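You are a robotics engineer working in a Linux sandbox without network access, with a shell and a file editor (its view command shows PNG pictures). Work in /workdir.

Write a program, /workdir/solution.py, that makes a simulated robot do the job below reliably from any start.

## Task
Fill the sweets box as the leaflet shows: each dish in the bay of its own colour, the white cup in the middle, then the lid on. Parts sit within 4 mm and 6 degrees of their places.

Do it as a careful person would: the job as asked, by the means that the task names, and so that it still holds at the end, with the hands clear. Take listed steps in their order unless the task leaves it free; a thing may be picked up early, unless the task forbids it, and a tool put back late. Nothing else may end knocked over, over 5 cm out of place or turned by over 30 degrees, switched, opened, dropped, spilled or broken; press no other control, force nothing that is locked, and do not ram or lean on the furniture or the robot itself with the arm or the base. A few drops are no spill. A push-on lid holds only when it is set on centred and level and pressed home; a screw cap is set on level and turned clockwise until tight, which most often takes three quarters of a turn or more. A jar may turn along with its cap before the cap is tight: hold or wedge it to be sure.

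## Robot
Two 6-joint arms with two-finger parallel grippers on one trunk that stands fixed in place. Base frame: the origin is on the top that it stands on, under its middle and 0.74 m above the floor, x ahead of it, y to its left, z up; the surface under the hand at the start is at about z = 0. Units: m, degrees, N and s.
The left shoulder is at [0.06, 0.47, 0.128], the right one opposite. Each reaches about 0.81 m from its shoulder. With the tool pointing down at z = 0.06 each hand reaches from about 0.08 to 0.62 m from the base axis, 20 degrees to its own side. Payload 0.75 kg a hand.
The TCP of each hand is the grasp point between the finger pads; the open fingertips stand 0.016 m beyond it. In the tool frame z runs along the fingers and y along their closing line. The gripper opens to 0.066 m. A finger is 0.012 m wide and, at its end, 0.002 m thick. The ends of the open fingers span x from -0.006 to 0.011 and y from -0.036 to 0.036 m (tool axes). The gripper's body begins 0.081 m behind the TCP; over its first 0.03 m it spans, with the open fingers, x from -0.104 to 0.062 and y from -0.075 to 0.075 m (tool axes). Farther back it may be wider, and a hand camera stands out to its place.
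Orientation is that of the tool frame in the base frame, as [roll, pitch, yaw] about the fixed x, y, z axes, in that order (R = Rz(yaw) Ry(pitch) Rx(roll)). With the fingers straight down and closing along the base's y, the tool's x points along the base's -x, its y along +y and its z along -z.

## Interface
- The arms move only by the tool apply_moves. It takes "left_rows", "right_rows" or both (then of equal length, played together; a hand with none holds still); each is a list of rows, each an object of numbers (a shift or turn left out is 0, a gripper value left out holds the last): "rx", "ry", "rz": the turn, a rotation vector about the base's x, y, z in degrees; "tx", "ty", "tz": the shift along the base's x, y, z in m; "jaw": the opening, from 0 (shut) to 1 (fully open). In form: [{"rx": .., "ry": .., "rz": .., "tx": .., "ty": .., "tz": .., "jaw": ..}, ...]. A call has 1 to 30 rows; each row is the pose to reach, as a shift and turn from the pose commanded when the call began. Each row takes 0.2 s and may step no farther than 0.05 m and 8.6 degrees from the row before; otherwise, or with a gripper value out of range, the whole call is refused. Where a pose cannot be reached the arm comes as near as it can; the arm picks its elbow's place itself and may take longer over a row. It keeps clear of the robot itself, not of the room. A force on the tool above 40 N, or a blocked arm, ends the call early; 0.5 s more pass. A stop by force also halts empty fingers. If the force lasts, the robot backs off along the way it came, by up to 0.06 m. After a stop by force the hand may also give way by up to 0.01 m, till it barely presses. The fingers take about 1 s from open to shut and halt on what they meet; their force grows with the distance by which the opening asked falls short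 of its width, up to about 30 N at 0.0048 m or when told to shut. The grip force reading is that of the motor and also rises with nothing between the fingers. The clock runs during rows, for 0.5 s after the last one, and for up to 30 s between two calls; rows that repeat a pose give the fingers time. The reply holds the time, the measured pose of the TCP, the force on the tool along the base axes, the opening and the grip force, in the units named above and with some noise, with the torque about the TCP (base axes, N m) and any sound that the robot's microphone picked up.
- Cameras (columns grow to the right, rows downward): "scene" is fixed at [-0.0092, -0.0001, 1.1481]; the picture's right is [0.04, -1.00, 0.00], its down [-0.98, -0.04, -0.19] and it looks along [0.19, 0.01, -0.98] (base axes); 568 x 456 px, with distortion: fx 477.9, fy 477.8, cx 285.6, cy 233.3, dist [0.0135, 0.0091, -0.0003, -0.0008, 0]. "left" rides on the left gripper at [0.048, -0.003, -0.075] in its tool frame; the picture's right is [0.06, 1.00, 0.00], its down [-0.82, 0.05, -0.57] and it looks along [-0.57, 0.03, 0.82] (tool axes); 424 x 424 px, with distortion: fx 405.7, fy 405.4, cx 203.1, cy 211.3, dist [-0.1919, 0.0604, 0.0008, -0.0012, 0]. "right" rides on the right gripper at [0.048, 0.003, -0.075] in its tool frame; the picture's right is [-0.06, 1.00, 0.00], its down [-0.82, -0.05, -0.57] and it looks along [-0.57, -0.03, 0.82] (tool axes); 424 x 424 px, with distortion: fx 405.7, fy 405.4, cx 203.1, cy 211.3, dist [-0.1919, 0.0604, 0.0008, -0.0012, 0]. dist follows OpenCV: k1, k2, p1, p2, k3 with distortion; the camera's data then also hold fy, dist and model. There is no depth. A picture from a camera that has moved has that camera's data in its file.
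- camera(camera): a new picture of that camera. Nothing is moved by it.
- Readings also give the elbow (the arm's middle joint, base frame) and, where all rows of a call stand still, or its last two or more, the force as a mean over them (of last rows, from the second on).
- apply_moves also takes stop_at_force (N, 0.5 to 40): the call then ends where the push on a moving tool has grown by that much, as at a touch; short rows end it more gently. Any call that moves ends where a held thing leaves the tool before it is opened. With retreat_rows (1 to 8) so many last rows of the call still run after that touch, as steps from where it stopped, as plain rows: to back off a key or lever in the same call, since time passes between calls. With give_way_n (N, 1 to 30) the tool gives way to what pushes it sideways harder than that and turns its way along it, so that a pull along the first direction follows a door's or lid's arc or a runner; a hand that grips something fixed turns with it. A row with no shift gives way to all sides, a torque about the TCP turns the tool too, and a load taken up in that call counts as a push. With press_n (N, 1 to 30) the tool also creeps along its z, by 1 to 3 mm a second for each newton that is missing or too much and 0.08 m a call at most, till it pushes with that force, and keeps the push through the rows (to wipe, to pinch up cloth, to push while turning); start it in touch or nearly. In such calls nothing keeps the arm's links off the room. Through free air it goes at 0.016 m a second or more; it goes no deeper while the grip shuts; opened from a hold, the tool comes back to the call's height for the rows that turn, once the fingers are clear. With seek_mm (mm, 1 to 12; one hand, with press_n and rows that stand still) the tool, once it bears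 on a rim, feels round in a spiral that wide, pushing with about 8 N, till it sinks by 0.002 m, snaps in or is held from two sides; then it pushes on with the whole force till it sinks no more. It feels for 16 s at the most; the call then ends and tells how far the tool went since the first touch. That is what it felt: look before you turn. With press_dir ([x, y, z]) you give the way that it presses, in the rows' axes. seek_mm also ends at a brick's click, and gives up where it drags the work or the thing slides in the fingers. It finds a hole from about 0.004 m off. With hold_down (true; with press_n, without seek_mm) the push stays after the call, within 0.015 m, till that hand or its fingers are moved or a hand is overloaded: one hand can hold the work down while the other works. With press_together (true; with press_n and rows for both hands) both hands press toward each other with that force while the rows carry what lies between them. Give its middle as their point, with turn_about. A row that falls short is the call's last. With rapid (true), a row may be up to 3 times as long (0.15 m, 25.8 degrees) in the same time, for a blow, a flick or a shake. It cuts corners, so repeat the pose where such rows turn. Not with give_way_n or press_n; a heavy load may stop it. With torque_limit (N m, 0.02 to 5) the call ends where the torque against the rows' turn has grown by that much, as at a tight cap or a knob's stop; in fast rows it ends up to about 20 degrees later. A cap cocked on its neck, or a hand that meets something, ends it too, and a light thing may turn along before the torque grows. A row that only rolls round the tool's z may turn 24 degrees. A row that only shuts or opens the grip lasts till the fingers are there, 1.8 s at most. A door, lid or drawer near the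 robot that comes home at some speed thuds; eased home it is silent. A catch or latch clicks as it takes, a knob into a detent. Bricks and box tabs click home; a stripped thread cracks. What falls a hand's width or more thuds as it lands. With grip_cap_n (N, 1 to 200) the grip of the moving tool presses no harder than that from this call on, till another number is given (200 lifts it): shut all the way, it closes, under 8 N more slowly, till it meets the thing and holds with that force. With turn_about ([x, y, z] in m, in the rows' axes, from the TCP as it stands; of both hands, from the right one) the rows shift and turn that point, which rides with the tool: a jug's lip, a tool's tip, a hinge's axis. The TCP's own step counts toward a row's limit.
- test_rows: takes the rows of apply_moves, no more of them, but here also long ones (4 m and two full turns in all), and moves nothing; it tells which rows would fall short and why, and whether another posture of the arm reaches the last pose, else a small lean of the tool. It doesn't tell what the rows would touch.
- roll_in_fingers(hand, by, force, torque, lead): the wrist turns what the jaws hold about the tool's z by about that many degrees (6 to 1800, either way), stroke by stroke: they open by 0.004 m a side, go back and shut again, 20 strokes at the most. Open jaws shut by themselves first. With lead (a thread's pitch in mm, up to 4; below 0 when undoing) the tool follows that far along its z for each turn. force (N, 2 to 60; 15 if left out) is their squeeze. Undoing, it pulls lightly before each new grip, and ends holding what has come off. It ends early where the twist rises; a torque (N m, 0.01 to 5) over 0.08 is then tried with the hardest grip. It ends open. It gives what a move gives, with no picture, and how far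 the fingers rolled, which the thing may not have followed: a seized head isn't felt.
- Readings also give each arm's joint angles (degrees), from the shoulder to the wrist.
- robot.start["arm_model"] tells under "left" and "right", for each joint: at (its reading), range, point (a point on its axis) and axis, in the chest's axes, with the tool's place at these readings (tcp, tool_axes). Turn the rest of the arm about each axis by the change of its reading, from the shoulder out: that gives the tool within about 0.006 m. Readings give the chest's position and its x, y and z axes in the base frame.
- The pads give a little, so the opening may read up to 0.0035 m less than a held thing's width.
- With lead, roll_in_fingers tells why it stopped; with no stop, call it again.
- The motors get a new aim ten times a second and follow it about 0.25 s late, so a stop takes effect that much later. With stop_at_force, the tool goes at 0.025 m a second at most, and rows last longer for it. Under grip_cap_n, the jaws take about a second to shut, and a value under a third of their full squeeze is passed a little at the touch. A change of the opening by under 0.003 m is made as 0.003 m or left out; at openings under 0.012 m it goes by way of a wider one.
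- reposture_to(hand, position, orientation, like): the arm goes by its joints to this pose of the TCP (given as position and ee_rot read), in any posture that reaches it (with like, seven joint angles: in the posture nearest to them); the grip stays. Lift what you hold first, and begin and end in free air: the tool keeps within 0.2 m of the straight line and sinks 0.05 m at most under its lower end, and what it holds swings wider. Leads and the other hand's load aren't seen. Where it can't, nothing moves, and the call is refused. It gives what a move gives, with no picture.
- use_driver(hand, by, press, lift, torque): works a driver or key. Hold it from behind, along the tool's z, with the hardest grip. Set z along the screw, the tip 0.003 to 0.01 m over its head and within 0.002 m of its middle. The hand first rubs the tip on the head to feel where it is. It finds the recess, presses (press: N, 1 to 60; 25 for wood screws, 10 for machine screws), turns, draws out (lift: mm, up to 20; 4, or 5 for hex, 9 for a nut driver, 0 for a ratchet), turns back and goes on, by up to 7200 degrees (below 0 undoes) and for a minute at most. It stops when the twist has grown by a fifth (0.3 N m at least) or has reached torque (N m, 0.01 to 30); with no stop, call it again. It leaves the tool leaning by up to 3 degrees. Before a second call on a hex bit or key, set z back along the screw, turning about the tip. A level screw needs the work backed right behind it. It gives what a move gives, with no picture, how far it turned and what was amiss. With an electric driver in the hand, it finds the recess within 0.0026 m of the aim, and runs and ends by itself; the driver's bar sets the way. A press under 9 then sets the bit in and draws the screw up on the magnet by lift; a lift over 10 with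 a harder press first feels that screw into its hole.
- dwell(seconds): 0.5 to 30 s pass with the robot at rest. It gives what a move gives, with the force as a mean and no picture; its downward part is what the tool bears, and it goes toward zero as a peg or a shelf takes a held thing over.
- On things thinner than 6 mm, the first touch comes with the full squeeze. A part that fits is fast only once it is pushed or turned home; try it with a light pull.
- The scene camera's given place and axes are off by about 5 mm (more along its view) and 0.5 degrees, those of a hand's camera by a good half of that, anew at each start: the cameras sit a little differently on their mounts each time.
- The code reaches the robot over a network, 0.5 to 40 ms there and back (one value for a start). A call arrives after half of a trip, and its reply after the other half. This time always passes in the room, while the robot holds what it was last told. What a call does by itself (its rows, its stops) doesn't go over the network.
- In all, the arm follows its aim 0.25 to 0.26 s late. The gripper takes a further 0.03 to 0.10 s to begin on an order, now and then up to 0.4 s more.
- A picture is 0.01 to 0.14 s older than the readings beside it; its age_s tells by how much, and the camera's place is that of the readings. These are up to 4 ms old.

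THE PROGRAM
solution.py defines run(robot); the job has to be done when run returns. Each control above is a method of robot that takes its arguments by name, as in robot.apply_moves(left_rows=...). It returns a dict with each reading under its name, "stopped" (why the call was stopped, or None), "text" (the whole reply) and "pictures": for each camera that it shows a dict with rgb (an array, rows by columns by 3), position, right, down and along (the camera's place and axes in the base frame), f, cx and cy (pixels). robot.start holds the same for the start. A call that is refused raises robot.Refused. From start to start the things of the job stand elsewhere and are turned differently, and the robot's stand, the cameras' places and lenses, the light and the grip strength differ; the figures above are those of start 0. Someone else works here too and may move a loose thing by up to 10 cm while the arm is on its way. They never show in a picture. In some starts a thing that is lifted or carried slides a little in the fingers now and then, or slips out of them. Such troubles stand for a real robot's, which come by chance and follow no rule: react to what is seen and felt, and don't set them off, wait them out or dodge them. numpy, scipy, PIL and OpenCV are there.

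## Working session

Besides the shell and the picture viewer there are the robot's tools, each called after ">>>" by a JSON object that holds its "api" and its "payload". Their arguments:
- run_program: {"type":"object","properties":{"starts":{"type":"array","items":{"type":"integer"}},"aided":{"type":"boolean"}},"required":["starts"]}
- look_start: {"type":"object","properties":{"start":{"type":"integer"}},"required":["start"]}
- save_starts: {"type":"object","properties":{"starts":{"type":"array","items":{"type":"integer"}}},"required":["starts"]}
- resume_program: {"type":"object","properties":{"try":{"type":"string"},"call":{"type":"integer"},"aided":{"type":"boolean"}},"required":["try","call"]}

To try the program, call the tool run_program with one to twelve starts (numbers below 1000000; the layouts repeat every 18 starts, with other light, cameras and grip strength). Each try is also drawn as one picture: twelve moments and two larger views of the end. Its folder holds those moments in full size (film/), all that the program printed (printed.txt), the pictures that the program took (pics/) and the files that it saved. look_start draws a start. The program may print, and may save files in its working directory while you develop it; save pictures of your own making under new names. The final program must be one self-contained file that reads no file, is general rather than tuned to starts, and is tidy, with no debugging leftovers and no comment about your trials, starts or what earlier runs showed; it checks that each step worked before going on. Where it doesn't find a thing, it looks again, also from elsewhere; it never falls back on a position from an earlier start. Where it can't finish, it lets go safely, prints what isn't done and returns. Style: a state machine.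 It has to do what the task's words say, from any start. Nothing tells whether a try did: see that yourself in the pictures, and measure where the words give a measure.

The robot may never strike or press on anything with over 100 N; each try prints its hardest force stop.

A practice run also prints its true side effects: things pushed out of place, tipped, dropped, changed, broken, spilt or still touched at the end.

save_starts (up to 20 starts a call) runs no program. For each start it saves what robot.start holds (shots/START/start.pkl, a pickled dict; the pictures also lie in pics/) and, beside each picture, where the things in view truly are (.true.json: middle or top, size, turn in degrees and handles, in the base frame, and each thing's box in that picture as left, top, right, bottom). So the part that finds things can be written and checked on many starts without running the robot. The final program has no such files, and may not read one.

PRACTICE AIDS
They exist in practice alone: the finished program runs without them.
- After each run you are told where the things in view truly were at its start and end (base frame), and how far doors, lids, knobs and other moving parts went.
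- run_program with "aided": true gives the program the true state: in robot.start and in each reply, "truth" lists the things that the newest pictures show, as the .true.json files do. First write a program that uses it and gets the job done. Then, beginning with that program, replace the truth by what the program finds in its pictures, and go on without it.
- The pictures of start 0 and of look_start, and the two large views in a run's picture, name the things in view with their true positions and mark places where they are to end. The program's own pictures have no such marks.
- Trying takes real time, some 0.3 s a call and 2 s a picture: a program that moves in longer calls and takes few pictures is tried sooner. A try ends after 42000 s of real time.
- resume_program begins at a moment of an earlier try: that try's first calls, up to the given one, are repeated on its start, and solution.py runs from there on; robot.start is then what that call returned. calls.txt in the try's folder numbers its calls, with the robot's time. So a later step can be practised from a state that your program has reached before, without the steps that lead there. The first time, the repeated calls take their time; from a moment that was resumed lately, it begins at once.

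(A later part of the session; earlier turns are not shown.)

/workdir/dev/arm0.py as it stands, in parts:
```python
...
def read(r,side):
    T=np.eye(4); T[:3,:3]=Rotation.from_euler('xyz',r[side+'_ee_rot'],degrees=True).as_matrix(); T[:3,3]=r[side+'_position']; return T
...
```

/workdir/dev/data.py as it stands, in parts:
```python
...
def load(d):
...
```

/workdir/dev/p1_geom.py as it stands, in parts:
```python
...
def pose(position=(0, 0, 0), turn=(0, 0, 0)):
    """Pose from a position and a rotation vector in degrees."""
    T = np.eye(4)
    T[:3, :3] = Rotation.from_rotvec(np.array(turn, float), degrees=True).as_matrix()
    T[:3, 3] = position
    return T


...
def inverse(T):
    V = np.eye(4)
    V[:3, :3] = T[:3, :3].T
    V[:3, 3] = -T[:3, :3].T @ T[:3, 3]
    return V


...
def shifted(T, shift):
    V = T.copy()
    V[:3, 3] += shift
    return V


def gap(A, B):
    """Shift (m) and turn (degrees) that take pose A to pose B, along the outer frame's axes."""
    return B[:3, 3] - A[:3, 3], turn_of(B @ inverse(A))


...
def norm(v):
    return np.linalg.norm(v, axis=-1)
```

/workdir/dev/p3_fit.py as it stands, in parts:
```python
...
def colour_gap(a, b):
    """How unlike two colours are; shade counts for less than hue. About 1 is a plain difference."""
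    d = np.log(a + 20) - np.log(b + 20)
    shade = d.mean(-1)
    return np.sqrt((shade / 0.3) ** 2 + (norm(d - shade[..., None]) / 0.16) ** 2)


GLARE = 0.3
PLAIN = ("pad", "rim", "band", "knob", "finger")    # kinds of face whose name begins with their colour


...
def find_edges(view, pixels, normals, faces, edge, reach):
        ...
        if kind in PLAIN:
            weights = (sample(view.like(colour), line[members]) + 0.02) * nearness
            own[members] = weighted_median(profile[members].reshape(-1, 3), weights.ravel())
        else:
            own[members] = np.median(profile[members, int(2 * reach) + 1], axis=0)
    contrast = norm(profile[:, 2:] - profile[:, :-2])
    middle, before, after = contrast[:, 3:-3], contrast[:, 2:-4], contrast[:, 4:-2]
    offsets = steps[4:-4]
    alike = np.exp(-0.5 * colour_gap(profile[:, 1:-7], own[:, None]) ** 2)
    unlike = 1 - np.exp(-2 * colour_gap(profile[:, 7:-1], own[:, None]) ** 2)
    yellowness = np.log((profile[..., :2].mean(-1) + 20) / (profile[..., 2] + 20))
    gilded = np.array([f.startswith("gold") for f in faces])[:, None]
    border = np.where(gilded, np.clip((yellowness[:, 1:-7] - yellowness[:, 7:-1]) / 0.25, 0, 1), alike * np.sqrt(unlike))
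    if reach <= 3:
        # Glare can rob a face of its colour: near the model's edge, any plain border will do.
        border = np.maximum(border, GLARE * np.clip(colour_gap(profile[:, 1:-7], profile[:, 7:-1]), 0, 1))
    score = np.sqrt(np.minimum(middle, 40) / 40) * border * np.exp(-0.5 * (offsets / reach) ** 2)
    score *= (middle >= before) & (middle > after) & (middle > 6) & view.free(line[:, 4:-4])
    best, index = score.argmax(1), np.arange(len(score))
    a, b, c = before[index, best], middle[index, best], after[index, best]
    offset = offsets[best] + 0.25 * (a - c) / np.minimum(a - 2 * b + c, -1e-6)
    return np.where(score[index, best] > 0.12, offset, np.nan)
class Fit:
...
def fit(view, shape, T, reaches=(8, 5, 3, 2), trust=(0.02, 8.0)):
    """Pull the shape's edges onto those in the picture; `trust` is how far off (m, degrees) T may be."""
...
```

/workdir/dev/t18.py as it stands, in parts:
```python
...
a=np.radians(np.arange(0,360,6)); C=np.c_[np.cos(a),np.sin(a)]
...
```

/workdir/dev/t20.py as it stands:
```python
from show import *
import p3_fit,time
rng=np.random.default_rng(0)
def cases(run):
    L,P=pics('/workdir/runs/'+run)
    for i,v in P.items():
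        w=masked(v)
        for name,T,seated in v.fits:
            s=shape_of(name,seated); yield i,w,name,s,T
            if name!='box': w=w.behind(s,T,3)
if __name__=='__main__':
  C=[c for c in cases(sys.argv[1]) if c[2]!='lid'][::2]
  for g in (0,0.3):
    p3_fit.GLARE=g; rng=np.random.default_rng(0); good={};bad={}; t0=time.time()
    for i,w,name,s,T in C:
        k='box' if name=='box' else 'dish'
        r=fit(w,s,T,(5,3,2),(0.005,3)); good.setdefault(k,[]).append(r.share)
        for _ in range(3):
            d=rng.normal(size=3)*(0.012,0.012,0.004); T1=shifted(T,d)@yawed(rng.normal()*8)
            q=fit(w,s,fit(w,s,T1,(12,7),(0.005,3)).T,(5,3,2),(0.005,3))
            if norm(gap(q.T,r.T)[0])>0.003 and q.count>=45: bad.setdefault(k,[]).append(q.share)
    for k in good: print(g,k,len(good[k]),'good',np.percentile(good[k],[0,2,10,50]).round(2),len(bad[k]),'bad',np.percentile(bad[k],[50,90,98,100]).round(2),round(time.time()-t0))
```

```bash
cd /workdir; ls runs | tail -5; for s in 1 2; do echo == $s; sed -n '/STATE approach pink/,$p' runs/009_start$s/notes.txt | grep -v down | cut -c1-135 | head -120; done
```

```text
007_start1
008_start0
009_start0
009_start1
009_start2
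== 1
710 STATE approach pink left 285.40
718 track pink 1.00 229 moved [0.8, 1.0, 0.3] [0.3, 0.3, 0.3] spread [0.1, 0.1, 0.3, 0.6, 0.9, 0.1]
720 off 0.02 [-2.3, -14.3, -48.9] [0.4, 0.4, 0.1]
724 track pink 0.95 286 moved [-0.2, 0.4, -0.1] [-0.1, -0.4, 0.2] spread [0.1, 0.1, 0.1, 0.3, 0.5, 0.1]
726 off 0.02 [0.2, -0.5, 3.8] [-0.5, -0.8, 0.0]
730 track pink 0.97 344 moved [0.1, 0.2, 0.1] [0.1, -0.0, 0.1] spread [0.0, 0.0, 0.1, 0.2, 0.4, 0.1]
732 off 0 [-0.4, 0.5, -0.4] [0.0, 0.3, 0.2]
733 STATE grip pink left 296.60
735 grip 50.20 25.70
739 track pink 0.98 299 moved [0.1, -0.3, -0.0] [-0.1, -0.2, 0.0] spread [0.1, 0.0, 0.1, 0.3, 0.4, 0.1]
741 STATE deliver pink left 300.10
749 track pink 0.90 278 moved [0.2, 0.1, 0.3] [-0.5, 0.5, -0.1] spread [0.1, 0.0, 0.1, 0.3, 0.5, 0.1]
751 STATE lower pink left 308.00
755 track pink 0.94 290 moved [-0.0, -0.0, -0.1] [0.0, -0.1, 0.0] spread [0.1, 0.0, 0.1, 0.3, 0.5, 0.1]
757 off 14.00 [0.6, -0.5, -3.8] [0.6, 0.1, 0.3]
786 STATE find pink left 320.90
799 spot pink 0.99 160 [118.7, -78.6, 28.1] -91.28 0.94
801 STATE choose pink right 341.60
802 plan pink right 0.00 [0.0, 0.0, 0.0] seat
803 STATE approach pink right 341.60
809 track pink 1.00 227 moved [-0.4, -3.6, -0.5] [-0.6, 1.2, 0.4] spread [0.1, 0.1, 0.2, 0.4, 0.7, 0.2]
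811 off 0.02 [15.4, -5.6, -52.4] [-0.9, 1.3, 0.8]
815 track pink 1.00 291 moved [0.0, -1.2, 0.6] [0.1, 0.2, 0.2] spread [0.1, 0.1, 0.1, 0.3, 0.5, 0.1]
817 off 0.02 [-0.1, -0.4, 0.8] [-0.0, 0.2, 0.1]
821 track pink 0.97 349 moved [0.2, -0.6, 0.3] [0.0, -0.1, 0.0] spread [0.1, 0.0, 0.1, 0.2, 0.4, 0.1]
823 off 0 [0.2, 0.1, -0.7] [0.1, -0.1, 0.1]
824 STATE grip pink right 352.80
826 grip 50.20 25.80
830 track pink 0.96 300 moved [-0.1, 0.6, -0.3] [0.1, 0.0, 0.0] spread [0.1, 0.0, 0.1, 0.3, 0.4, 0.1]
832 STATE deliver pink right 355.90
840 track pink 0.94 295 moved [-0.1, 0.1, 0.2] [-0.6, 0.0, -0.2] spread [0.1, 0.1, 0.1, 0.3, 0.5, 0.1]
842 track box 0.75 132 moved [-1.9, -1.6, -1.6] [0.9, 1.2, -0.6] spread [0.1, 0.2, 0.3, 0.3, 0.2, 0.1]
844 STATE lower pink right 361.80
848 track pink 0.96 301 moved [-0.0, 0.0, 0.1] [-0.2, -0.0, -0.1] spread [0.1, 0.1, 0.1, 0.3, 0.5, 0.1]
850 track box 0.68 133 moved [-1.1, -0.8, -2.6] [-1.0, -0.5, 1.0] spread [0.1, 0.2, 0.2, 0.2, 0.2, 0.1]
852 off 21.00 [-0.9, 2.1, -1.5] [-0.6, -0.5, 1.1]
856 track pink 0.97 305 moved [0.1, -0.2, -0.3] [0.9, -0.2, 0.2] spread [0.1, 0.0, 0.1, 0.3, 0.4, 0.1]
858 track box 0.72 130 moved [0.1, -0.1, 0.2] [-0.1, 0.1, -0.2] spread [0.1, 0.2, 0.2, 0.2, 0.1, 0.1]
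860 off 21.00 [2.1, 1.4, 3.7] [-0.7, -0.2, -0.3]
864 track pink 0.96 300 moved [-0.1, 0.1, 0.2] [-0.7, 0.2, -0.2] spread [0.1, 0.0, 0.1, 0.3, 0.5, 0.1]
866 track box 0.78 146 moved [0.2, 0.0, -0.0] [0.1, 0.1, 0.1] spread [0.1, 0.2, 0.2, 0.2, 0.1, 0.1]
868 off 21.00 [0.4, 0.9, 0.1] [0.9, -0.5, -0.1]
872 track pink 0.96 302 moved [-0.1, -0.1, 0.0] [0.4, -1.0, -0.0] spread [0.1, 0.1, 0.1, 0.3, 0.5, 0.1]
874 track box LOST
876 STATE find_box pink right 371.00
886 spot box 0.86 708 [308.4, -70.5, 0.1] 0.14 0.47
888 STATE deliver pink left 387.40
898 track pink 0.96 299 moved [0.0, -0.1, -0.1] [0.5, 0.0, 0.0] spread [0.1, 0.1, 0.1, 0.3, 0.5, 0.1]
900 track box 0.92 192 moved [-1.2, 0.7, -1.3] [1.6, -0.8, -0.0] spread [0.1, 0.1, 0.2, 0.2, 0.2, 0.1]
902 STATE lower pink right 402.30
906 track pink 0.96 300 moved [-0.0, -0.0, 0.0] [0.2, -0.0, 0.0] spread [0.1, 0.1, 0.1, 0.3, 0.5, 0.1]
908 track box 0.97 187 moved [-0.6, 0.0, 0.3] [0.0, -0.2, 0.3] spread [0.1, 0.1, 0.2, 0.2, 0.1, 0.1]
910 off 21.00 [-1.6, -2.9, -2.1] [-0.4, 0.3, 0.3]
914 track pink 0.96 299 moved [-0.0, 0.1, 0.1] [-0.8, 0.1, -0.2] spread [0.1, 0.1, 0.1, 0.3, 0.5, 0.1]
916 track box 0.80 156 moved [-0.5, -0.5, -2.1] [-1.0, 1.3, -0.3] spread [0.1, 0.2, 0.2, 0.2, 0.2, 0.1]
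918 off 21.00 [1.4, 2.5, 0.9] [0.0, 0.8, 0.1]
922 track pink 0.97 304 moved [0.0, -0.0, -0.1] [0.3, -0.1, 0.1] spread [0.1, 0.1, 0.1, 0.3, 0.5, 0.1]
924 track box 0.73 148 moved [0.1, -0.1, -0.4] [-0.1, -0.0, -0.1] spread [0.1, 0.2, 0.2, 0.2, 0.1, 0.1]
926 off 21.00 [2.2, 2.6, -0.9] [0.1, -0.0, -0.6]
930 track pink 0.97 303 moved [-0.0, -0.0, 0.0] [0.2, 0.0, 0.0] spread [0.1, 0.1, 0.1, 0.3, 0.5, 0.1]
932 track box 0.66 130 moved [0.1, 0.1, -0.2] [0.1, -0.1, 0.0] spread [0.1, 0.2, 0.2, 0.2, 0.1, 0.1]
934 off 21.00 [-1.0, -0.3, -0.2] [-0.2, -0.2, 0.1]
938 track pink 0.96 300 moved [-0.1, -0.0, 0.1] [0.1, -0.9, -0.1] spread [0.1, 0.1, 0.1, 0.4, 0.5, 0.1]
940 track box 0.63 147 moved [-0.0, -2.4, -0.6] [1.2, -1.1, 1.0] spread [0.1, 0.1, 0.2, 0.1, 0.1, 0.1]
942 off 9.00 [-1.7, -6.2, -6.3] [0.8, -0.1, 1.4]
946 track pink 0.97 303 moved [-0.1, 0.1, 0.1] [-0.3, -0.3, -0.1] spread [0.1, 0.1, 0.1, 0.4, 0.5, 0.1]
948 track box 0.77 149 moved [-0.2, 2.5, 1.3] [-1.3, 1.0, -0.7] spread [0.1, 0.2, 0.3, 0.2, 0.2, 0.1]
950 off 9.00 [0.1, 1.2, -2.0] [-1.7, 1.6, -0.9]
954 track pink 0.91 287 moved [-0.3, 0.5, 1.6] [-3.8, 1.6, -0.8] spread [0.1, 0.0, 0.1, 0.3, 0.5, 0.1]
956 track box 0.75 210 moved [6.2, 1.0, -3.1] [-0.7, -0.9, -0.1] spread [0.2, 0.1, 0.3, 0.1, 0.2, 0.1]
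958 off 1.00 [6.5, 3.1, -5.5] [3.1, -2.4, 0.6]
962 track pink 0.98 308 moved [0.4, -0.5, -0.9] [1.5, 1.0, 0.8] spread [0.1, 0.0, 0.1, 0.3, 0.4, 0.1]
964 track box 0.69 197 moved [-3.6, 1.0, 3.7] [0.2, 1.1, 0.4] spread [0.1, 0.1, 0.3, 0.1, 0.2, 0.1]
966 off 1.00 [-1.0, -0.2, -1.3] [-1.3, 0.1, 0.0]
977 STATE inspect pink right 425.30
982 track pink LOST
984 STATE find pink right 427.60
999 spot pink 0.92 124 [350.3, -111.9, 12.5] -60.69 4.08
1001 track pink 0.92 123 moved [0.1, -0.1, -0.2] [0.5, -0.1, 0.1] spread [0.2, 0.4, 1.0, 0.8, 0.9, 0.3]
1003 track box 0.79 517 moved [4.2, 2.8, 1.7] [1.2, -0.6, -0.1] spread [0.1, 0.1, 0.2, 0.1, 0.2, 0.1]
1005 SEAT pink [9.0, 1.9, -22.6] [-4.3, 0.8, -1.3]
1006 STATE choose pink right 446.80
1007 plan pink right 14.58 [0.0, 0.0, 0.0] seat
1008 STATE approach pink right 446.80
1014 track pink 0.83 202 moved [-9.2, -1.2, 17.5] [16.1, -0.7, 3.2] spread [0.1, 0.1, 0.2, 0.3, 0.4, 0.1]
1018 STATE choose pink right 459.20
1019 plan pink right 2.98 [0.0, 0.0, 0.0] seat
1020 STATE approach pink right 459.20
1026 track pink LOST
1028 STATE find pink right 462.10
1043 spot pink 0.90 122 [350.3, -111.6, 12.6] -60.57 4.09
1045 track pink 0.91 123 moved [0.2, -0.1, -0.4] [0.7, -0.1, 0.1] spread [0.2, 0.4, 1.0, 0.8, 0.9, 0.3]
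1047 track box 0.79 524 moved [-0.2, 0.1, 0.2] [0.1, 0.0, 0.0] spread [0.1, 0.1, 0.2, 0.1, 0.1, 0.1]
1049 SEAT pink [9.4, 2.1, -22.8] [-4.2, 0.7, -1.1]
1050 STATE choose pink right 481.00
1051 plan pink right 14.07 [0.0, 0.0, 0.0] seat
1052 STATE approach pink right 481.00
1058 track pink LOST
1060 STATE find pink right 491.40
1075 spot pink 0.92 124 [350.5, -111.9, 12.5] -60.68 4.25
1077 track pink 0.94 126 moved [0.2, -0.1, -0.4] [0.8, -0.0, 0.1] spread [0.2, 0.5, 1.0, 0.8, 1.0, 0.3]
1079 track box 0.79 523 moved [0.3, -0.2, 0.1] [-0.1, -0.0, -0.1] spread [0.1, 0.1, 0.2, 0.1, 0.1, 0.1]
1081 SEAT pink [9.4, 2.0, -23.1] [-4.1, 0.9, -1.1]
1082 STATE choose pink right 510.90
1083 plan pink right 13.87 [0.0, 0.0, 0.0] seat
1084 STATE approach pink right 510.90
1090 track pink 0.89 220 moved [-9.2, -0.8, 16.8] [13.7, -0.4, 2.7] spread [0.1, 0.1, 0.2, 0.4, 0.4, 0.2]
1092 off 0.02 [2.1, -5.2, -35.5] [13.0, -0.3, 2.6]
1096 track pink 0.99 293 moved [-2.5, -2.0, 6.4] [-9.5, -0.3, -1.2] spread [0.0, 0.0, 0.1, 0.3, 0.4, 0.1]
1100 STATE choose pink right 525.20
1101 STATE finish pink right 525.20
== 2
805 STATE approach pink left 334.20
819 track pink 1.00 159 moved [6.1, -3.7, 0.7] [0.3, -0.8, 2.4] spread [0.1, 0.2, 0.2, 0.5, 0.7, 0.2]
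821 off 0.02 [2.8, 9.8, -43.0] [0.6, -0.7, 2.4]
825 track pink 1.00 245 moved [0.4, -0.2, 0.1] [0.2, 0.2, -0.2] spread [0.1, 0.1, 0.1, 0.2, 0.3, 0.1]
827 off 0.02 [1.8, 0.9, -3.7] [0.3, -0.1, 0.2]
831 track pink 0.92 342 moved [0.3, -0.1, 0.1] [0.5, 0.5, -0.1] spread [0.1, 0.0, 0.1, 0.1, 0.2, 0.1]
833 off 0 [0.2, 0.0, 0.5] [0.8, 0.5, -0.5]
834 STATE grip pink right 358.90
836 grip 50.40 20.20
840 track pink 0.91 290 moved [0.4, -0.0, 0.1] [-0.2, -0.3, 0.2] spread [0.1, 0.0, 0.1, 0.1, 0.2, 0.1]
842 STATE deliver pink right 362.10
850 track pink 0.89 280 moved [0.1, -0.1, -4.0] [-0.4, 0.7, 0.2] spread [0.1, 0.0, 0.1, 0.1, 0.2, 0.1]
852 track box LOST
854 STATE find_box pink right 369.20
864 spot box 0.87 765 [353.5, -65.9, 1.5] -3.41 0.65
866 STATE deliver pink left 385.10
876 track pink 0.92 290 moved [0.0, 0.0, 0.0] [0.1, 0.0, 0.0] spread [0.1, 0.0, 0.1, 0.1, 0.2, 0.1]
878 track box 0.84 69 moved [5.9, -5.4, -4.3] [-0.9, 0.5, 0.3] spread [0.3, 0.6, 0.7, 0.6, 0.5, 0.5]
880 STATE lower pink right 401.00
884 track pink 0.91 288 moved [0.0, -0.0, -0.1] [-0.2, -0.2, -0.0] spread [0.1, 0.0, 0.1, 0.1, 0.2, 0.1]
886 track box 0.78 104 moved [1.2, -2.6, 2.2] [2.2, 0.7, 0.7] spread [0.7, 0.6, 1.0, 0.2, 0.5, 0.1]
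888 off 21.00 [3.3, -5.2, 1.0] [2.1, 0.7, 0.8]
892 track pink 0.88 275 moved [-0.0, -0.0, 0.0] [0.2, 0.2, 0.1] spread [0.1, 0.0, 0.1, 0.2, 0.3, 0.1]
894 track box LOST
896 STATE find_box pink right 405.70
906 spot box 0.89 738 [348.4, -68.9, 4.7] -4.60 1.74
908 STATE deliver pink left 421.60
918 track pink 0.91 287 moved [0.0, 0.0, 0.0] [-0.1, -0.0, -0.0] spread [0.1, 0.0, 0.1, 0.1, 0.2, 0.1]
920 track box LOST
922 STATE find_box pink right 436.30
932 spot box 0.85 743 [353.8, -66.0, 1.3] -3.35 0.71
934 STATE deliver pink left 451.90
944 track pink 0.91 285 moved [0.0, 0.0, -0.0] [0.0, 0.0, 0.0] spread [0.1, 0.0, 0.1, 0.1, 0.2, 0.1]
946 track box 0.88 68 moved [6.0, -6.4, -3.0] [-0.2, -0.2, 1.1] spread [0.4, 0.4, 0.6, 0.5, 0.5, 0.6]
948 STATE lower pink right 467.60
952 track pink 0.84 265 moved [0.1, -0.0, -0.1] [0.2, -0.1, 0.1] spread [0.1, 0.0, 0.1, 0.1, 0.3, 0.1]
954 track box 0.80 107 moved [1.1, -1.7, 0.4] [1.5, 1.0, 0.1] spread [0.7, 0.6, 1.0, 0.2, 0.5, 0.1]
956 off 21.00 [3.7, -2.6, -0.5] [1.1, 1.1, 0.3]
960 track pink 0.88 278 moved [-0.0, -0.0, 0.1] [0.3, 0.1, 0.0] spread [0.1, 0.0, 0.1, 0.2, 0.3, 0.1]
962 track box 0.62 85 moved [0.5, 3.8, -3.2] [0.7, -1.0, -1.4] spread [0.4, 0.4, 0.6, 0.2, 0.3, 0.1]
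964 off 21.00 [-2.3, 4.4, -2.4] [0.9, -1.3, -1.3]
968 track pink 0.89 280 moved [0.1, 0.0, -0.1] [-0.1, -0.1, 0.0] spread [0.1, 0.1, 0.1, 0.2, 0.3, 0.1]
970 track box 0.75 91 moved [5.1, -2.4, -0.6] [0.5, 0.5, 2.8] spread [1.4, 0.6, 1.3, 0.3, 0.6, 0.6]
972 off 21.00 [7.7, -3.3, -2.4] [0.8, 0.4, 2.3]
976 track pink 0.92 288 moved [-0.0, -0.0, 0.0] [0.1, 0.2, 0.1] spread [0.1, 0.0, 0.1, 0.2, 0.3, 0.1]
978 track box 0.61 89 moved [-5.5, 0.6, 3.8] [-2.7, 2.1, -1.9] spread [0.3, 0.4, 0.5, 0.2, 0.3, 0.1]
980 off 21.00 [-4.9, 2.5, 5.2] [-2.8, 2.1, -1.8]
984 track pink 0.86 272 moved [-0.4, -0.1, 0.4] [0.8, -3.0, -0.2] spread [0.1, 0.0, 0.1, 0.2, 0.3, 0.1]
986 track box 0.59 90 moved [-2.4, -3.0, 0.4] [-0.2, -0.4, -0.6] spread [0.7, 0.6, 1.0, 0.2, 0.5, 0.1]
988 off 9.00 [-1.6, -3.0, 0.0] [-0.9, 2.6, -0.5]
992 track pink 0.88 276 moved [-0.0, 0.0, 0.0] [-0.1, -0.2, -0.0] spread [0.1, 0.0, 0.1, 0.2, 0.2, 0.1]
994 track box 0.76 166 moved [4.1, 3.4, -2.0] [0.9, -1.9, 1.0] spread [0.3, 0.3, 0.4, 0.1, 0.2, 0.2]
996 off 9.00 [4.8, 2.4, 1.1] [1.2, -2.0, 1.0]
1000 track pink 0.87 275 moved [-0.0, 0.0, 0.0] [-0.1, 0.1, -0.0] spread [0.1, 0.0, 0.1, 0.2, 0.3, 0.1]
1002 track box 0.77 122 moved [-0.3, -3.2, 0.9] [-0.4, 0.2, -0.0] spread [0.6, 0.5, 1.0, 0.1, 0.5, 0.1]
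1004 off 9.00 [1.0, -2.2, 1.8] [0.6, -0.7, 0.2]
1008 track pink 0.94 296 moved [0.1, -0.0, -0.2] [0.6, 0.0, 0.3] spread [0.1, 0.0, 0.1, 0.2, 0.3, 0.1]
1010 track box 0.71 115 moved [-3.1, 0.8, 1.9] [-0.3, 1.4, 0.1] spread [0.6, 0.5, 0.9, 0.2, 0.5, 0.1]
1012 off 9.00 [-2.8, -1.2, 1.4] [-1.3, 1.4, -0.3]
1016 track pink 0.84 264 moved [-0.1, 0.0, 0.2] [-0.4, -0.1, -0.2] spread [0.1, 0.0, 0.1, 0.2, 0.3, 0.1]
1018 track box 0.72 144 moved [5.4, 3.0, -3.3] [0.3, -2.2, 0.5] spread [0.4, 0.4, 0.5, 0.1, 0.3, 0.2]
1020 off 1.00 [4.3, 3.0, -6.9] [0.3, -1.4, 0.4]
1024 track pink 0.86 268 moved [-0.0, -0.0, 0.0] [0.1, -0.2, -0.0] spread [0.1, 0.1, 0.1, 0.2, 0.3, 0.1]
1026 track box 0.88 208 moved [-2.8, -1.2, 2.3] [0.1, -0.3, 0.6] spread [0.3, 0.3, 0.5, 0.1, 0.2, 0.1]
1028 off 1.00 [-2.5, -0.0, 1.0] [0.3, -0.4, 0.7]
1039 STATE inspect pink right 494.50
1044 track pink LOST
1046 STATE find pink right 496.80
1135 STATE finish pink left 618.40
```

```bash
cd /workdir/dev; python show.py 009_start1 874,908,940,982,999,1014,1026,1096 1.0; cp /tmp/a.png /tmp/b.png; python show.py 009_start2 852,878,894,962,1010,1044,1053,1060 1.0; python - <<'E'
import cv2,numpy as np
cv2.imwrite('/tmp/a.png',np.vstack([cv2.imread('/tmp/b.png'),cv2.imread('/tmp/a.png')]))
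E
```

```text
(no output)
```

View /tmp/a.png

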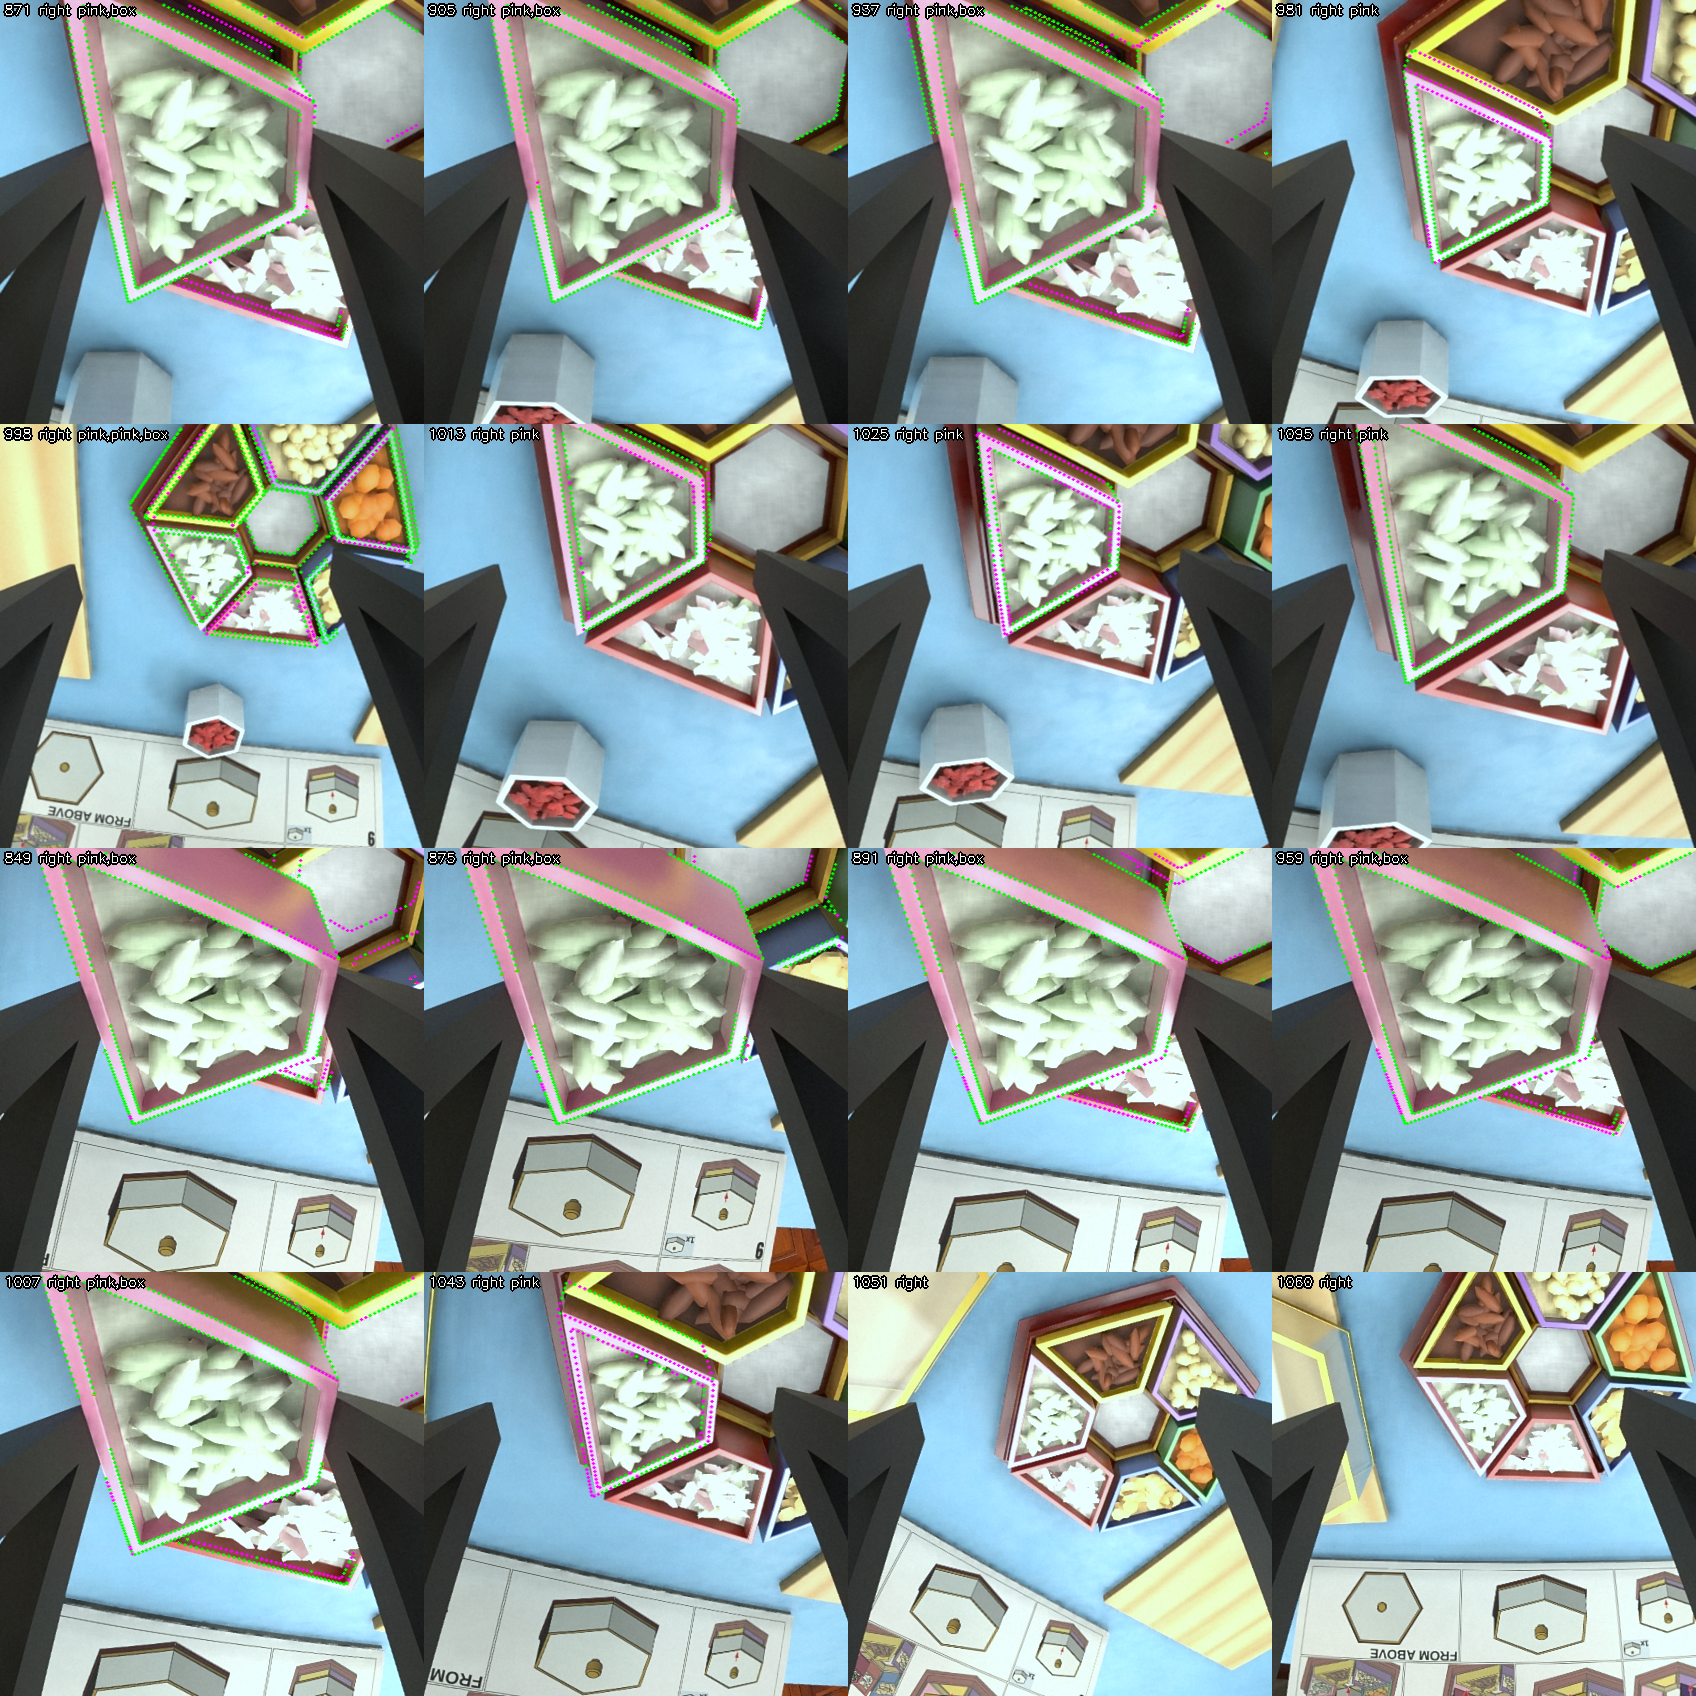

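```bash
cd /workdir; sed -n '/STATE approach lid/,$p' runs/009_start0/notes.txt | cut -c1-135 | head -150
```

```text
1076 STATE approach lid right 432.80
1082 track lid 0.99 126 moved [0.6, -2.9, -1.1] [0.3, 0.1, -0.8] spread [0.1, 0.1, 0.2, 0.1, 0.1, 0.2]
1084 off 0.02 [7.7, -15.0, -55.4] [1.4, 0.6, -0.5]
1088 track lid 0.99 122 moved [0.4, -0.7, -0.1] [0.0, -0.0, -0.4] spread [0.1, 0.2, 0.3, 0.1, 0.1, 0.2]
1090 off 0.02 [-1.2, 0.8, 2.5] [0.4, -0.6, -0.8]
1094 track lid 0.99 132 moved [-0.0, -0.0, -0.1] [-0.1, -0.0, -0.2] spread [0.0, 0.1, 0.2, 0.1, 0.1, 0.2]
1096 off 0 [-0.1, -0.5, 2.0] [-0.4, -0.2, 0.2]
1100 track lid 1.00 131 moved [-0.1, 0.1, -0.0] [-0.0, -0.0, 0.0] spread [0.0, 0.2, 0.2, 0.1, 0.1, 0.2]
1102 off 0 [3.6, -0.4, 2.1] [0.4, -1.1, -0.1]
1106 track lid 1.00 131 moved [0.3, 0.0, 0.1] [-0.0, 0.0, -0.0] spread [0.1, 0.1, 0.2, 0.1, 0.1, 0.2]
1108 off 0 [1.4, 1.1, 0.7] [0.2, -0.8, -0.2]
1109 STATE grip lid right 448.40
1111 grip 25.10 29.80
1115 track lid 1.00 68 moved [-0.6, -0.3, 0.2] [0.0, 0.1, 0.0] spread [0.1, 0.2, 0.2, 0.1, 0.3, 0.3]
1117 STATE deliver lid right 451.60
1125 track lid 0.99 67 moved [-0.0, 0.0, 0.0] [-0.0, 0.0, -0.0] spread [0.1, 0.2, 0.3, 0.1, 0.4, 0.3]
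1127 track box 0.82 540 moved [0.4, -0.6, -1.1] [0.5, 0.5, 0.3] spread [0.1, 0.1, 0.1, 0.1, 0.1, 0.0]
1129 STATE lower lid right 459.40
1133 track lid 0.99 67 moved [-0.0, -0.0, 0.0] [-0.1, 0.0, 0.0] spread [0.1, 0.2, 0.3, 0.1, 0.4, 0.3]
1135 track box 0.83 584 moved [-0.3, 0.0, 0.3] [0.1, 0.1, -0.1] spread [0.1, 0.1, 0.1, 0.1, 0.1, 0.0]
1137 off 47.00 [-0.4, 1.4, 5.1] [0.8, -0.4, 0.1]
1141 track lid 0.91 62 moved [-0.0, -0.0, 0.0] [-0.1, 0.0, 0.0] spread [0.1, 0.2, 0.3, 0.1, 0.4, 0.3]
1143 track box 0.85 548 moved [0.5, 0.1, -0.0] [-0.2, -0.4, -0.1] spread [0.1, 0.1, 0.1, 0.1, 0.1, 0.0]
1145 off 21.00 [2.3, 0.5, -1.1] [0.5, -1.0, -0.5]
1149 track lid 0.83 58 moved [1.6, -0.0, -2.3] [-0.7, -0.6, -0.5] spread [0.2, 0.3, 0.4, 0.2, 0.4, 0.3]
1151 track box 0.87 524 moved [0.0, -0.3, -0.1] [0.0, 0.0, -0.1] spread [0.1, 0.1, 0.1, 0.1, 0.1, 0.0]
1153 off 21.00 [-3.1, 0.5, 1.6] [1.2, 0.6, 0.7]
1157 track lid 0.72 50 moved [-0.5, 0.4, 0.8] [0.1, 0.2, -0.1] spread [0.2, 0.4, 0.5, 0.2, 0.4, 0.4]
1159 track box 0.89 574 moved [-0.0, 0.1, 0.2] [-0.1, 0.1, 0.1] spread [0.1, 0.1, 0.1, 0.1, 0.1, 0.0]
1161 off 21.00 [-0.4, -1.5, -1.1] [-0.3, 0.1, -0.1]
1165 track lid 0.87 60 moved [-1.1, -0.5, 1.5] [0.5, 0.4, 0.6] spread [0.1, 0.2, 0.3, 0.1, 0.4, 0.3]
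1167 track box 0.89 580 moved [-0.0, 0.3, -0.0] [0.0, -0.0, -0.0] spread [0.1, 0.1, 0.1, 0.1, 0.1, 0.0]
1169 off 21.00 [1.5, 1.1, -1.4] [-0.5, -0.8, -0.7]
1173 track lid 0.94 64 moved [0.1, 0.1, -0.0] [0.1, -0.1, -0.2] spread [0.1, 0.2, 0.3, 0.1, 0.3, 0.3]
1175 track box LOST
1177 STATE find_box lid right 472.40
1187 spot box 0.91 813 [342.1, -15.0, -0.1] 4.02 0.70
1189 STATE deliver lid left 490.70
1199 track lid 0.96 65 moved [-0.0, -0.0, 0.0] [-0.0, 0.0, -0.0] spread [0.1, 0.2, 0.3, 0.1, 0.3, 0.3]
1201 track box 0.89 647 moved [3.6, -5.1, -0.7] [0.0, -0.7, 0.8] spread [0.1, 0.1, 0.1, 0.1, 0.1, 0.0]
1203 STATE lower lid right 506.20
1207 track lid 0.97 66 moved [0.0, 0.0, -0.0] [0.0, -0.0, -0.0] spread [0.1, 0.2, 0.3, 0.1, 0.3, 0.3]
1209 track box 0.85 593 moved [-0.2, 0.2, 0.2] [0.2, 0.1, 0.0] spread [0.1, 0.1, 0.1, 0.1, 0.1, 0.0]
1211 off 47.00 [0.2, -1.6, -0.3] [0.1, 0.0, 0.0]
1215 track lid 0.99 67 moved [-0.0, -0.0, 0.0] [0.1, 0.5, -60.0] spread [0.2, 0.1, 0.3, 0.3, 0.2, 0.3]
1217 track box 0.90 583 moved [0.3, -0.1, -0.0] [-0.2, -0.3, -0.2] spread [0.1, 0.1, 0.1, 0.1, 0.1, 0.0]
1219 off 21.00 [0.3, 1.3, -2.0] [-0.5, -0.5, 59.9]
1223 track lid 0.91 63 moved [0.2, 0.0, -0.1] [-0.2, -0.3, -2.1] spread [0.2, 0.1, 0.3, 0.3, 0.2, 0.3]
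1225 track box LOST
1227 STATE find_box lid right 513.80
1251 spot box 0.71 601 [341.0, -18.2, -0.9] 21.21 0.95
1253 STATE deliver lid left 550.60
1263 track lid 0.88 60 moved [-0.1, -0.3, -0.2] [-2.4, 0.7, -59.3] spread [0.2, 0.2, 0.3, 0.3, 0.2, 0.4]
1265 track box LOST
1267 STATE find_box lid right 566.00
1280 spot box 0.68 612 [342.0, -15.5, -1.8] 21.25 1.71
1282 STATE deliver lid left 586.50
1294 track lid 0.97 67 moved [-0.2, 0.2, 0.2] [1.6, 1.2, -0.9] spread [0.2, 0.1, 0.3, 0.3, 0.2, 0.3]
1296 track box LOST
1298 STATE find_box lid right 603.30
1308 spot box 0.69 679 [341.8, -16.9, -1.2] 21.05 1.39
1310 STATE deliver lid left 620.50
1320 track lid 0.96 66 moved [-0.0, 0.0, -0.0] [-0.0, 0.0, -0.0] spread [0.2, 0.1, 0.3, 0.3, 0.2, 0.3]
1322 track box LOST
1324 STATE find_box lid right 636.30
1334 spot box 0.69 685 [342.2, -16.7, -1.0] 21.06 1.36
1336 STATE deliver lid left 653.50
1346 track lid 0.94 65 moved [0.0, -0.0, 0.1] [-0.0, -0.0, -0.0] spread [0.2, 0.1, 0.3, 0.3, 0.2, 0.3]
1348 track box 0.61 366 moved [3.7, -3.8, 1.0] [-0.7, -2.5, 1.0] spread [0.1, 0.1, 0.2, 0.2, 0.1, 0.1]
1350 STATE lower lid right 669.30
1354 track lid 0.94 65 moved [0.0, 0.0, -0.0] [0.0, -0.0, -0.0] spread [0.2, 0.1, 0.3, 0.3, 0.2, 0.3]
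1356 track box LOST
1358 STATE find_box lid right 672.30
1359 STATE recover lid right 672.30
1361 STATE put_aside lid right 675.00
1368 STATE set_down lid right 682.50
1371 down [0.8, 0.4, -1.9] [0.5, 4.7, 1.4]
1374 down [0.4, 0.3, -3.5] [1.6, 5.0, 0.3]
1377 down [-0.2, -0.2, -1.5] [-0.4, 3.7, 1.6]
1380 down [0.3, 0.1, -3.9] [1.3, 5.0, 1.2]
1383 down [0.0, -0.9, -3.9] [1.0, 7.0, 0.3]
1386 down [0.5, 1.5, -2.1] [1.5, 4.8, 0.7]
1389 down [0.2, -0.2, -2.4] [2.0, 3.7, 1.8]
1392 down [0.4, 0.9, -3.4] [0.6, 6.5, 3.0]
1395 down [0.1, 0.5, -0.6] [2.0, 5.2, 4.7]
1398 down [-0.5, 0.6, -2.8] [0.6, 7.5, 7.0]
1401 down [-0.4, 0.9, -1.5] [2.1, 6.9, 8.5]
1404 down [-0.6, -0.1, -2.2] [1.9, 9.4, 10.1]
1407 down [0.1, -0.1, -0.1] [0.9, 6.4, 14.8]
1410 down [0.1, -0.1, -0.2] [-1.4, -0.8, 21.3]
1414 STATE find lid right 699.00
1420 spot lid 1.00 250 [117.3, -117.6, 55.8] 1.45 0.55
1422 STATE choose lid right 703.00
1423 STATE finish lid right 703.00
```

```bash
cd /workdir/dev; python show.py 009_start0 1115,1133,1157,1173,1187,1215,1223,1251 1.0
```

```text
(no output)
```

View /tmp/a.png

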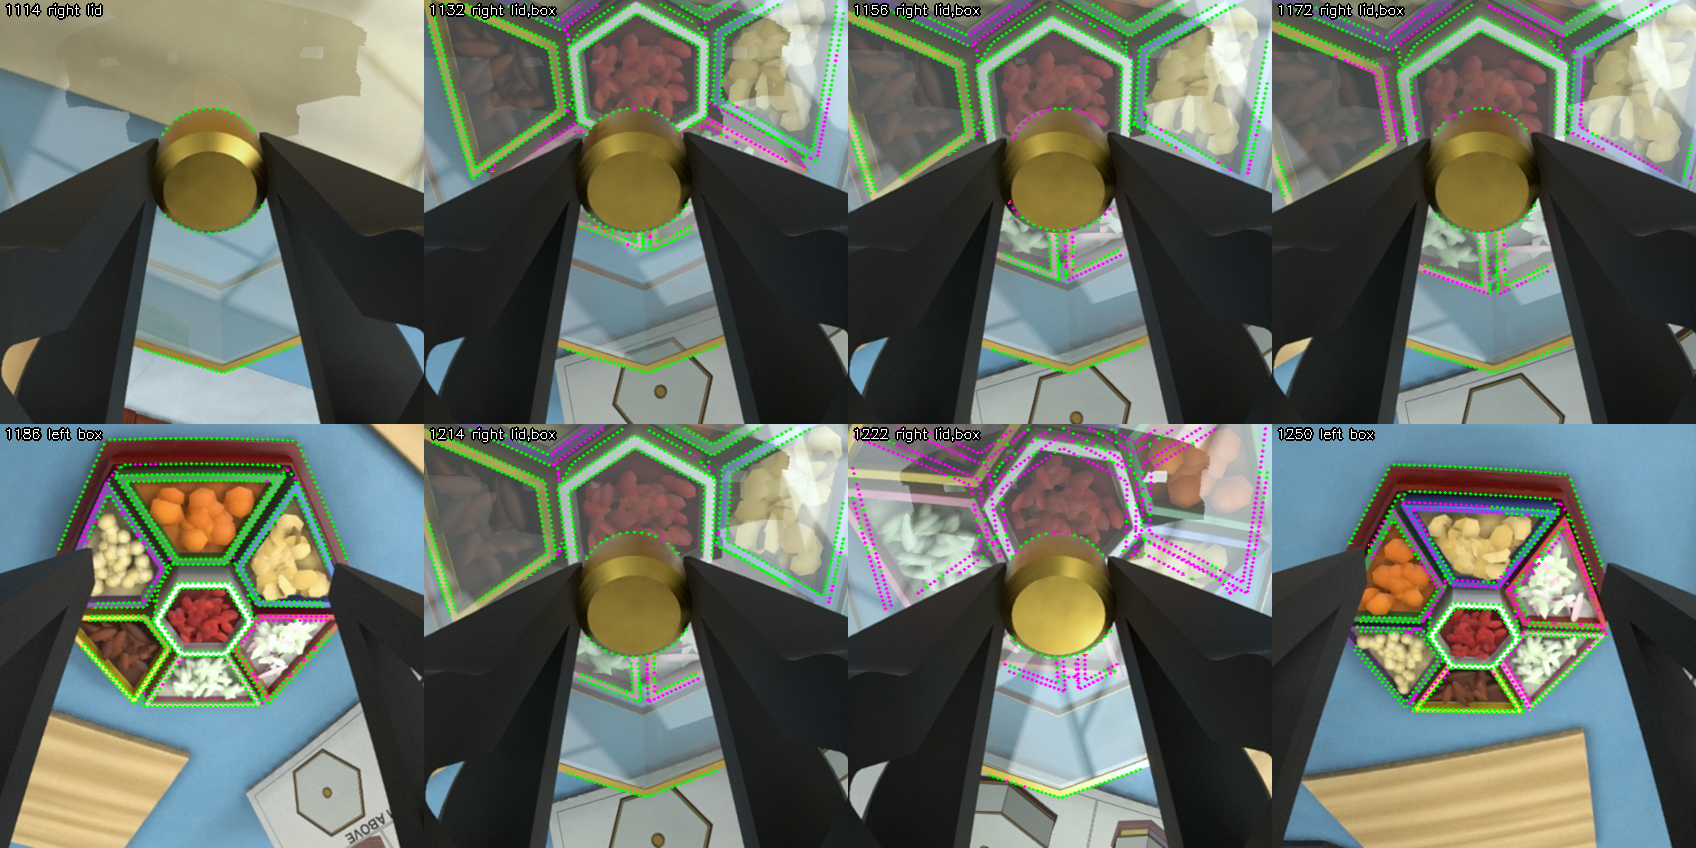

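```bash
cd /workdir/dev
python - <<'E'
s=open('p3_fit.py').read()
a=s.index("    alike = np.exp(-0.5 * colour_gap(profile[:, 1:-7]"); b=s.index("    if reach <= 3:")
s=s[:a]+'''    inside, outside = np.s_[:, 1:-7], np.s_[:, 7:-1]
    rim = np.array([f.endswith("rim") for f in faces])[:, None] * MODE[0]
    gilded = np.array([f.startswith("gold") for f in faces])[:, None]
    # Glare takes a rim's colour toward white; it is then known by being brighter than the wall below it.
    to_white = 255 - own[:, None]
    glare = rim * np.clip(((profile - own[:, None]) * to_white).sum(-1) / ((to_white ** 2).sum(-1) + 1), 0, 1)
    foreign = colour_gap(profile, own[:, None] + glare[..., None] * to_white)
    brightness = np.log(profile.mean(-1) + 20)
    yellowness = np.log((profile[..., :2].mean(-1) + 20) / (profile[..., 2] + 20))
    ending = np.maximum(np.sqrt(1 - np.exp(-2 * foreign[outside] ** 2)) * np.where(rim * (brightness[inside] < brightness[outside]), MODE[2], 1),
                        rim * np.clip((brightness[inside] - brightness[outside]) / 0.15, 0, 1))
    border = np.where(gilded, np.clip((yellowness[inside] - yellowness[outside]) / 0.25, 0, 1),
                      np.exp(-0.5 * foreign[inside] ** 2) * (1 - MODE[1] * glare[inside]) * ending)
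'''+s[b:]
s=s.replace("GLARE = 0.3\n","GLARE = 0.3\nMODE = [1, 0.2, 1]\n")
open('p3_fit.py','w').write(s)
E
cat > bench.py <<'E'
"""pseudo truth for dish fits in logged runs; basin test"""
from t20 import *
import p3_fit,os
from multiprocessing import Pool
RUNS=['008_start0','009_start0','009_start1','009_start2']
def heavy(c):
    i,w,name,s,T=c; rng=np.random.default_rng(i); best=Fit(T); eye=w.T[:3,3]
    for m in (0,1):
        p3_fit.MODE[:]=[m,0.2,1]
        for k in range(10):
            B=best.T if k%2 else T
            T1=shifted(B,rng.normal(size=3)*0.0015*(k>0)+(B[:3,3]-eye)*rng.normal()*0.04*(k>0))@pose(turn=rng.normal(size=3)*(3,3,1)*(k>0))
            r=fit(w,s,T1,(8,5,3,2,2) if k%3 else (3,2,2),(0.01,6))
            if r.merit>best.merit: best=r
    return best.T,best.share,best.count
def getall():
    C=[]
    for run in RUNS:
        last=None
        for c in cases(run):
            if c[2] in('box','lid'): continue
            rel=inverse(c[1].T)@c[4]
            if last is not None and norm(gap(last,rel)[0])<0.002 and c[0]%3: continue
            last=rel; C.append((run,c))
    return C
C=getall()
def hv(k): return heavy(C[k][1])
def trial(a):
    k,mode=a; p3_fit.MODE[:]=mode; i,w,name,s,_=C[k][1]; T=TR[(C[k][0],i,name)][0]; rng=np.random.default_rng(k); ok=[]
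    for _ in range(4):
        T1=shifted(T,rng.normal(size=3)*0.0025)@pose(turn=rng.normal(size=3)*2)
        r=fit(w,s,fit(w,s,T1,(12,7),(0.006,3)).T,(5,3,2),(0.006,3)); d=inverse(w.T)[:3,:3]@gap(T,r.T)[0]
        ok.append((norm(d)<0.02*norm(T[:3,3]-w.T[:3,3]) and norm(gap(T,r.T)[1])<3,r.share))
    return ok
if __name__=='__main__':
    TR=pickle.load(open('truth.pkl','rb')) if os.path.exists('truth.pkl') else {}
    todo=[k for k,(run,c) in enumerate(C) if (run,c[0],c[2]) not in TR]; print(len(C),len(todo))
    with Pool(2) as p:
        for k,r in zip(todo,p.map(hv,todo)): TR[(C[k][0],C[k][1][0],C[k][1][2])]=r
    pickle.dump(TR,open('truth.pkl','wb'))
    print('truth share',np.percentile([TR[(r,c[0],c[2])][1] for r,c in C],[0,2,10,50]).round(2))
    for mode in eval(sys.argv[1]):
        with Pool(2) as p: R=np.array(p.map(trial,[(k,mode) for k in range(len(C))]),float)
        ok=R[...,0]>0; worst=[f"{C[k][0][2:]}:{C[k][1][0]}{C[k][1][2][:2]}" for k in np.where(ok.mean(1)<0.3)[0]]
        print(mode,'ok',ok.mean().round(3),'good',np.percentile(R[...,1][ok],[1,10,50]).round(2),'bad',np.percentile(R[...,1][~ok],[50,90,99]).round(2),len(worst),worst[:14])
E
time python bench.py "[[0,.2,1],[1,.2,1],[1,0,1],[1,.2,.5]]"
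```

```text
292 292
truth share [0.5  0.79 0.86 0.95]
[0, 0.2, 1] ok 0.559 good [0.73 0.86 0.95] bad [0.6  0.79 0.9 ] 102 ['8_start0:108re', '8_start0:117re', '8_start0:192bl', '8_start0:225bl', '8_start0:309gr', '8_start0:315gr', '8_start0:342gr', '8_start0:381gr', '8_start0:438gr', '8_start0:444gr', '8_start0:453gr', '8_start0:546gr', '8_start0:732pu', '8_start0:759pu']
[1, 0.2, 1] ok 0.592 good [0.72 0.86 0.96] bad [0.6  0.78 0.89] 84 ['8_start0:108re', '8_start0:117re', '8_start0:225bl', '8_start0:315gr', '8_start0:342gr', '8_start0:381gr', '8_start0:414gr', '8_start0:438gr', '8_start0:732pu', '8_start0:827pu', '8_start0:870pu', '8_start0:1029ye', '8_start0:1103pi', '8_start0:1233pi']
[1, 0, 1] ok 0.593 good [0.71 0.85 0.96] bad [0.6  0.78 0.91] 82 ['8_start0:108re', '8_start0:117re', '8_start0:225bl', '8_start0:315gr', '8_start0:342gr', '8_start0:381gr', '8_start0:414gr', '8_start0:438gr', '8_start0:732pu', '8_start0:827pu', '8_start0:870pu', '8_start0:1029ye', '8_start0:1103pi', '8_start0:1233pi']
[1, 0.2, 0.5] ok 0.598 good [0.75 0.84 0.96] bad [0.6  0.77 0.89] 81 ['8_start0:108re', '8_start0:117re', '8_start0:225bl', '8_start0:315gr', '8_start0:342gr', '8_start0:381gr', '8_start0:414gr', '8_start0:438gr', '8_start0:732pu', '8_start0:827pu', '8_start0:870pu', '8_start0:1103pi', '8_start0:1233pi', '9_start0:60ye']
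real	2m46.962s
user	5m14.115s
sys	0m3.155s
```

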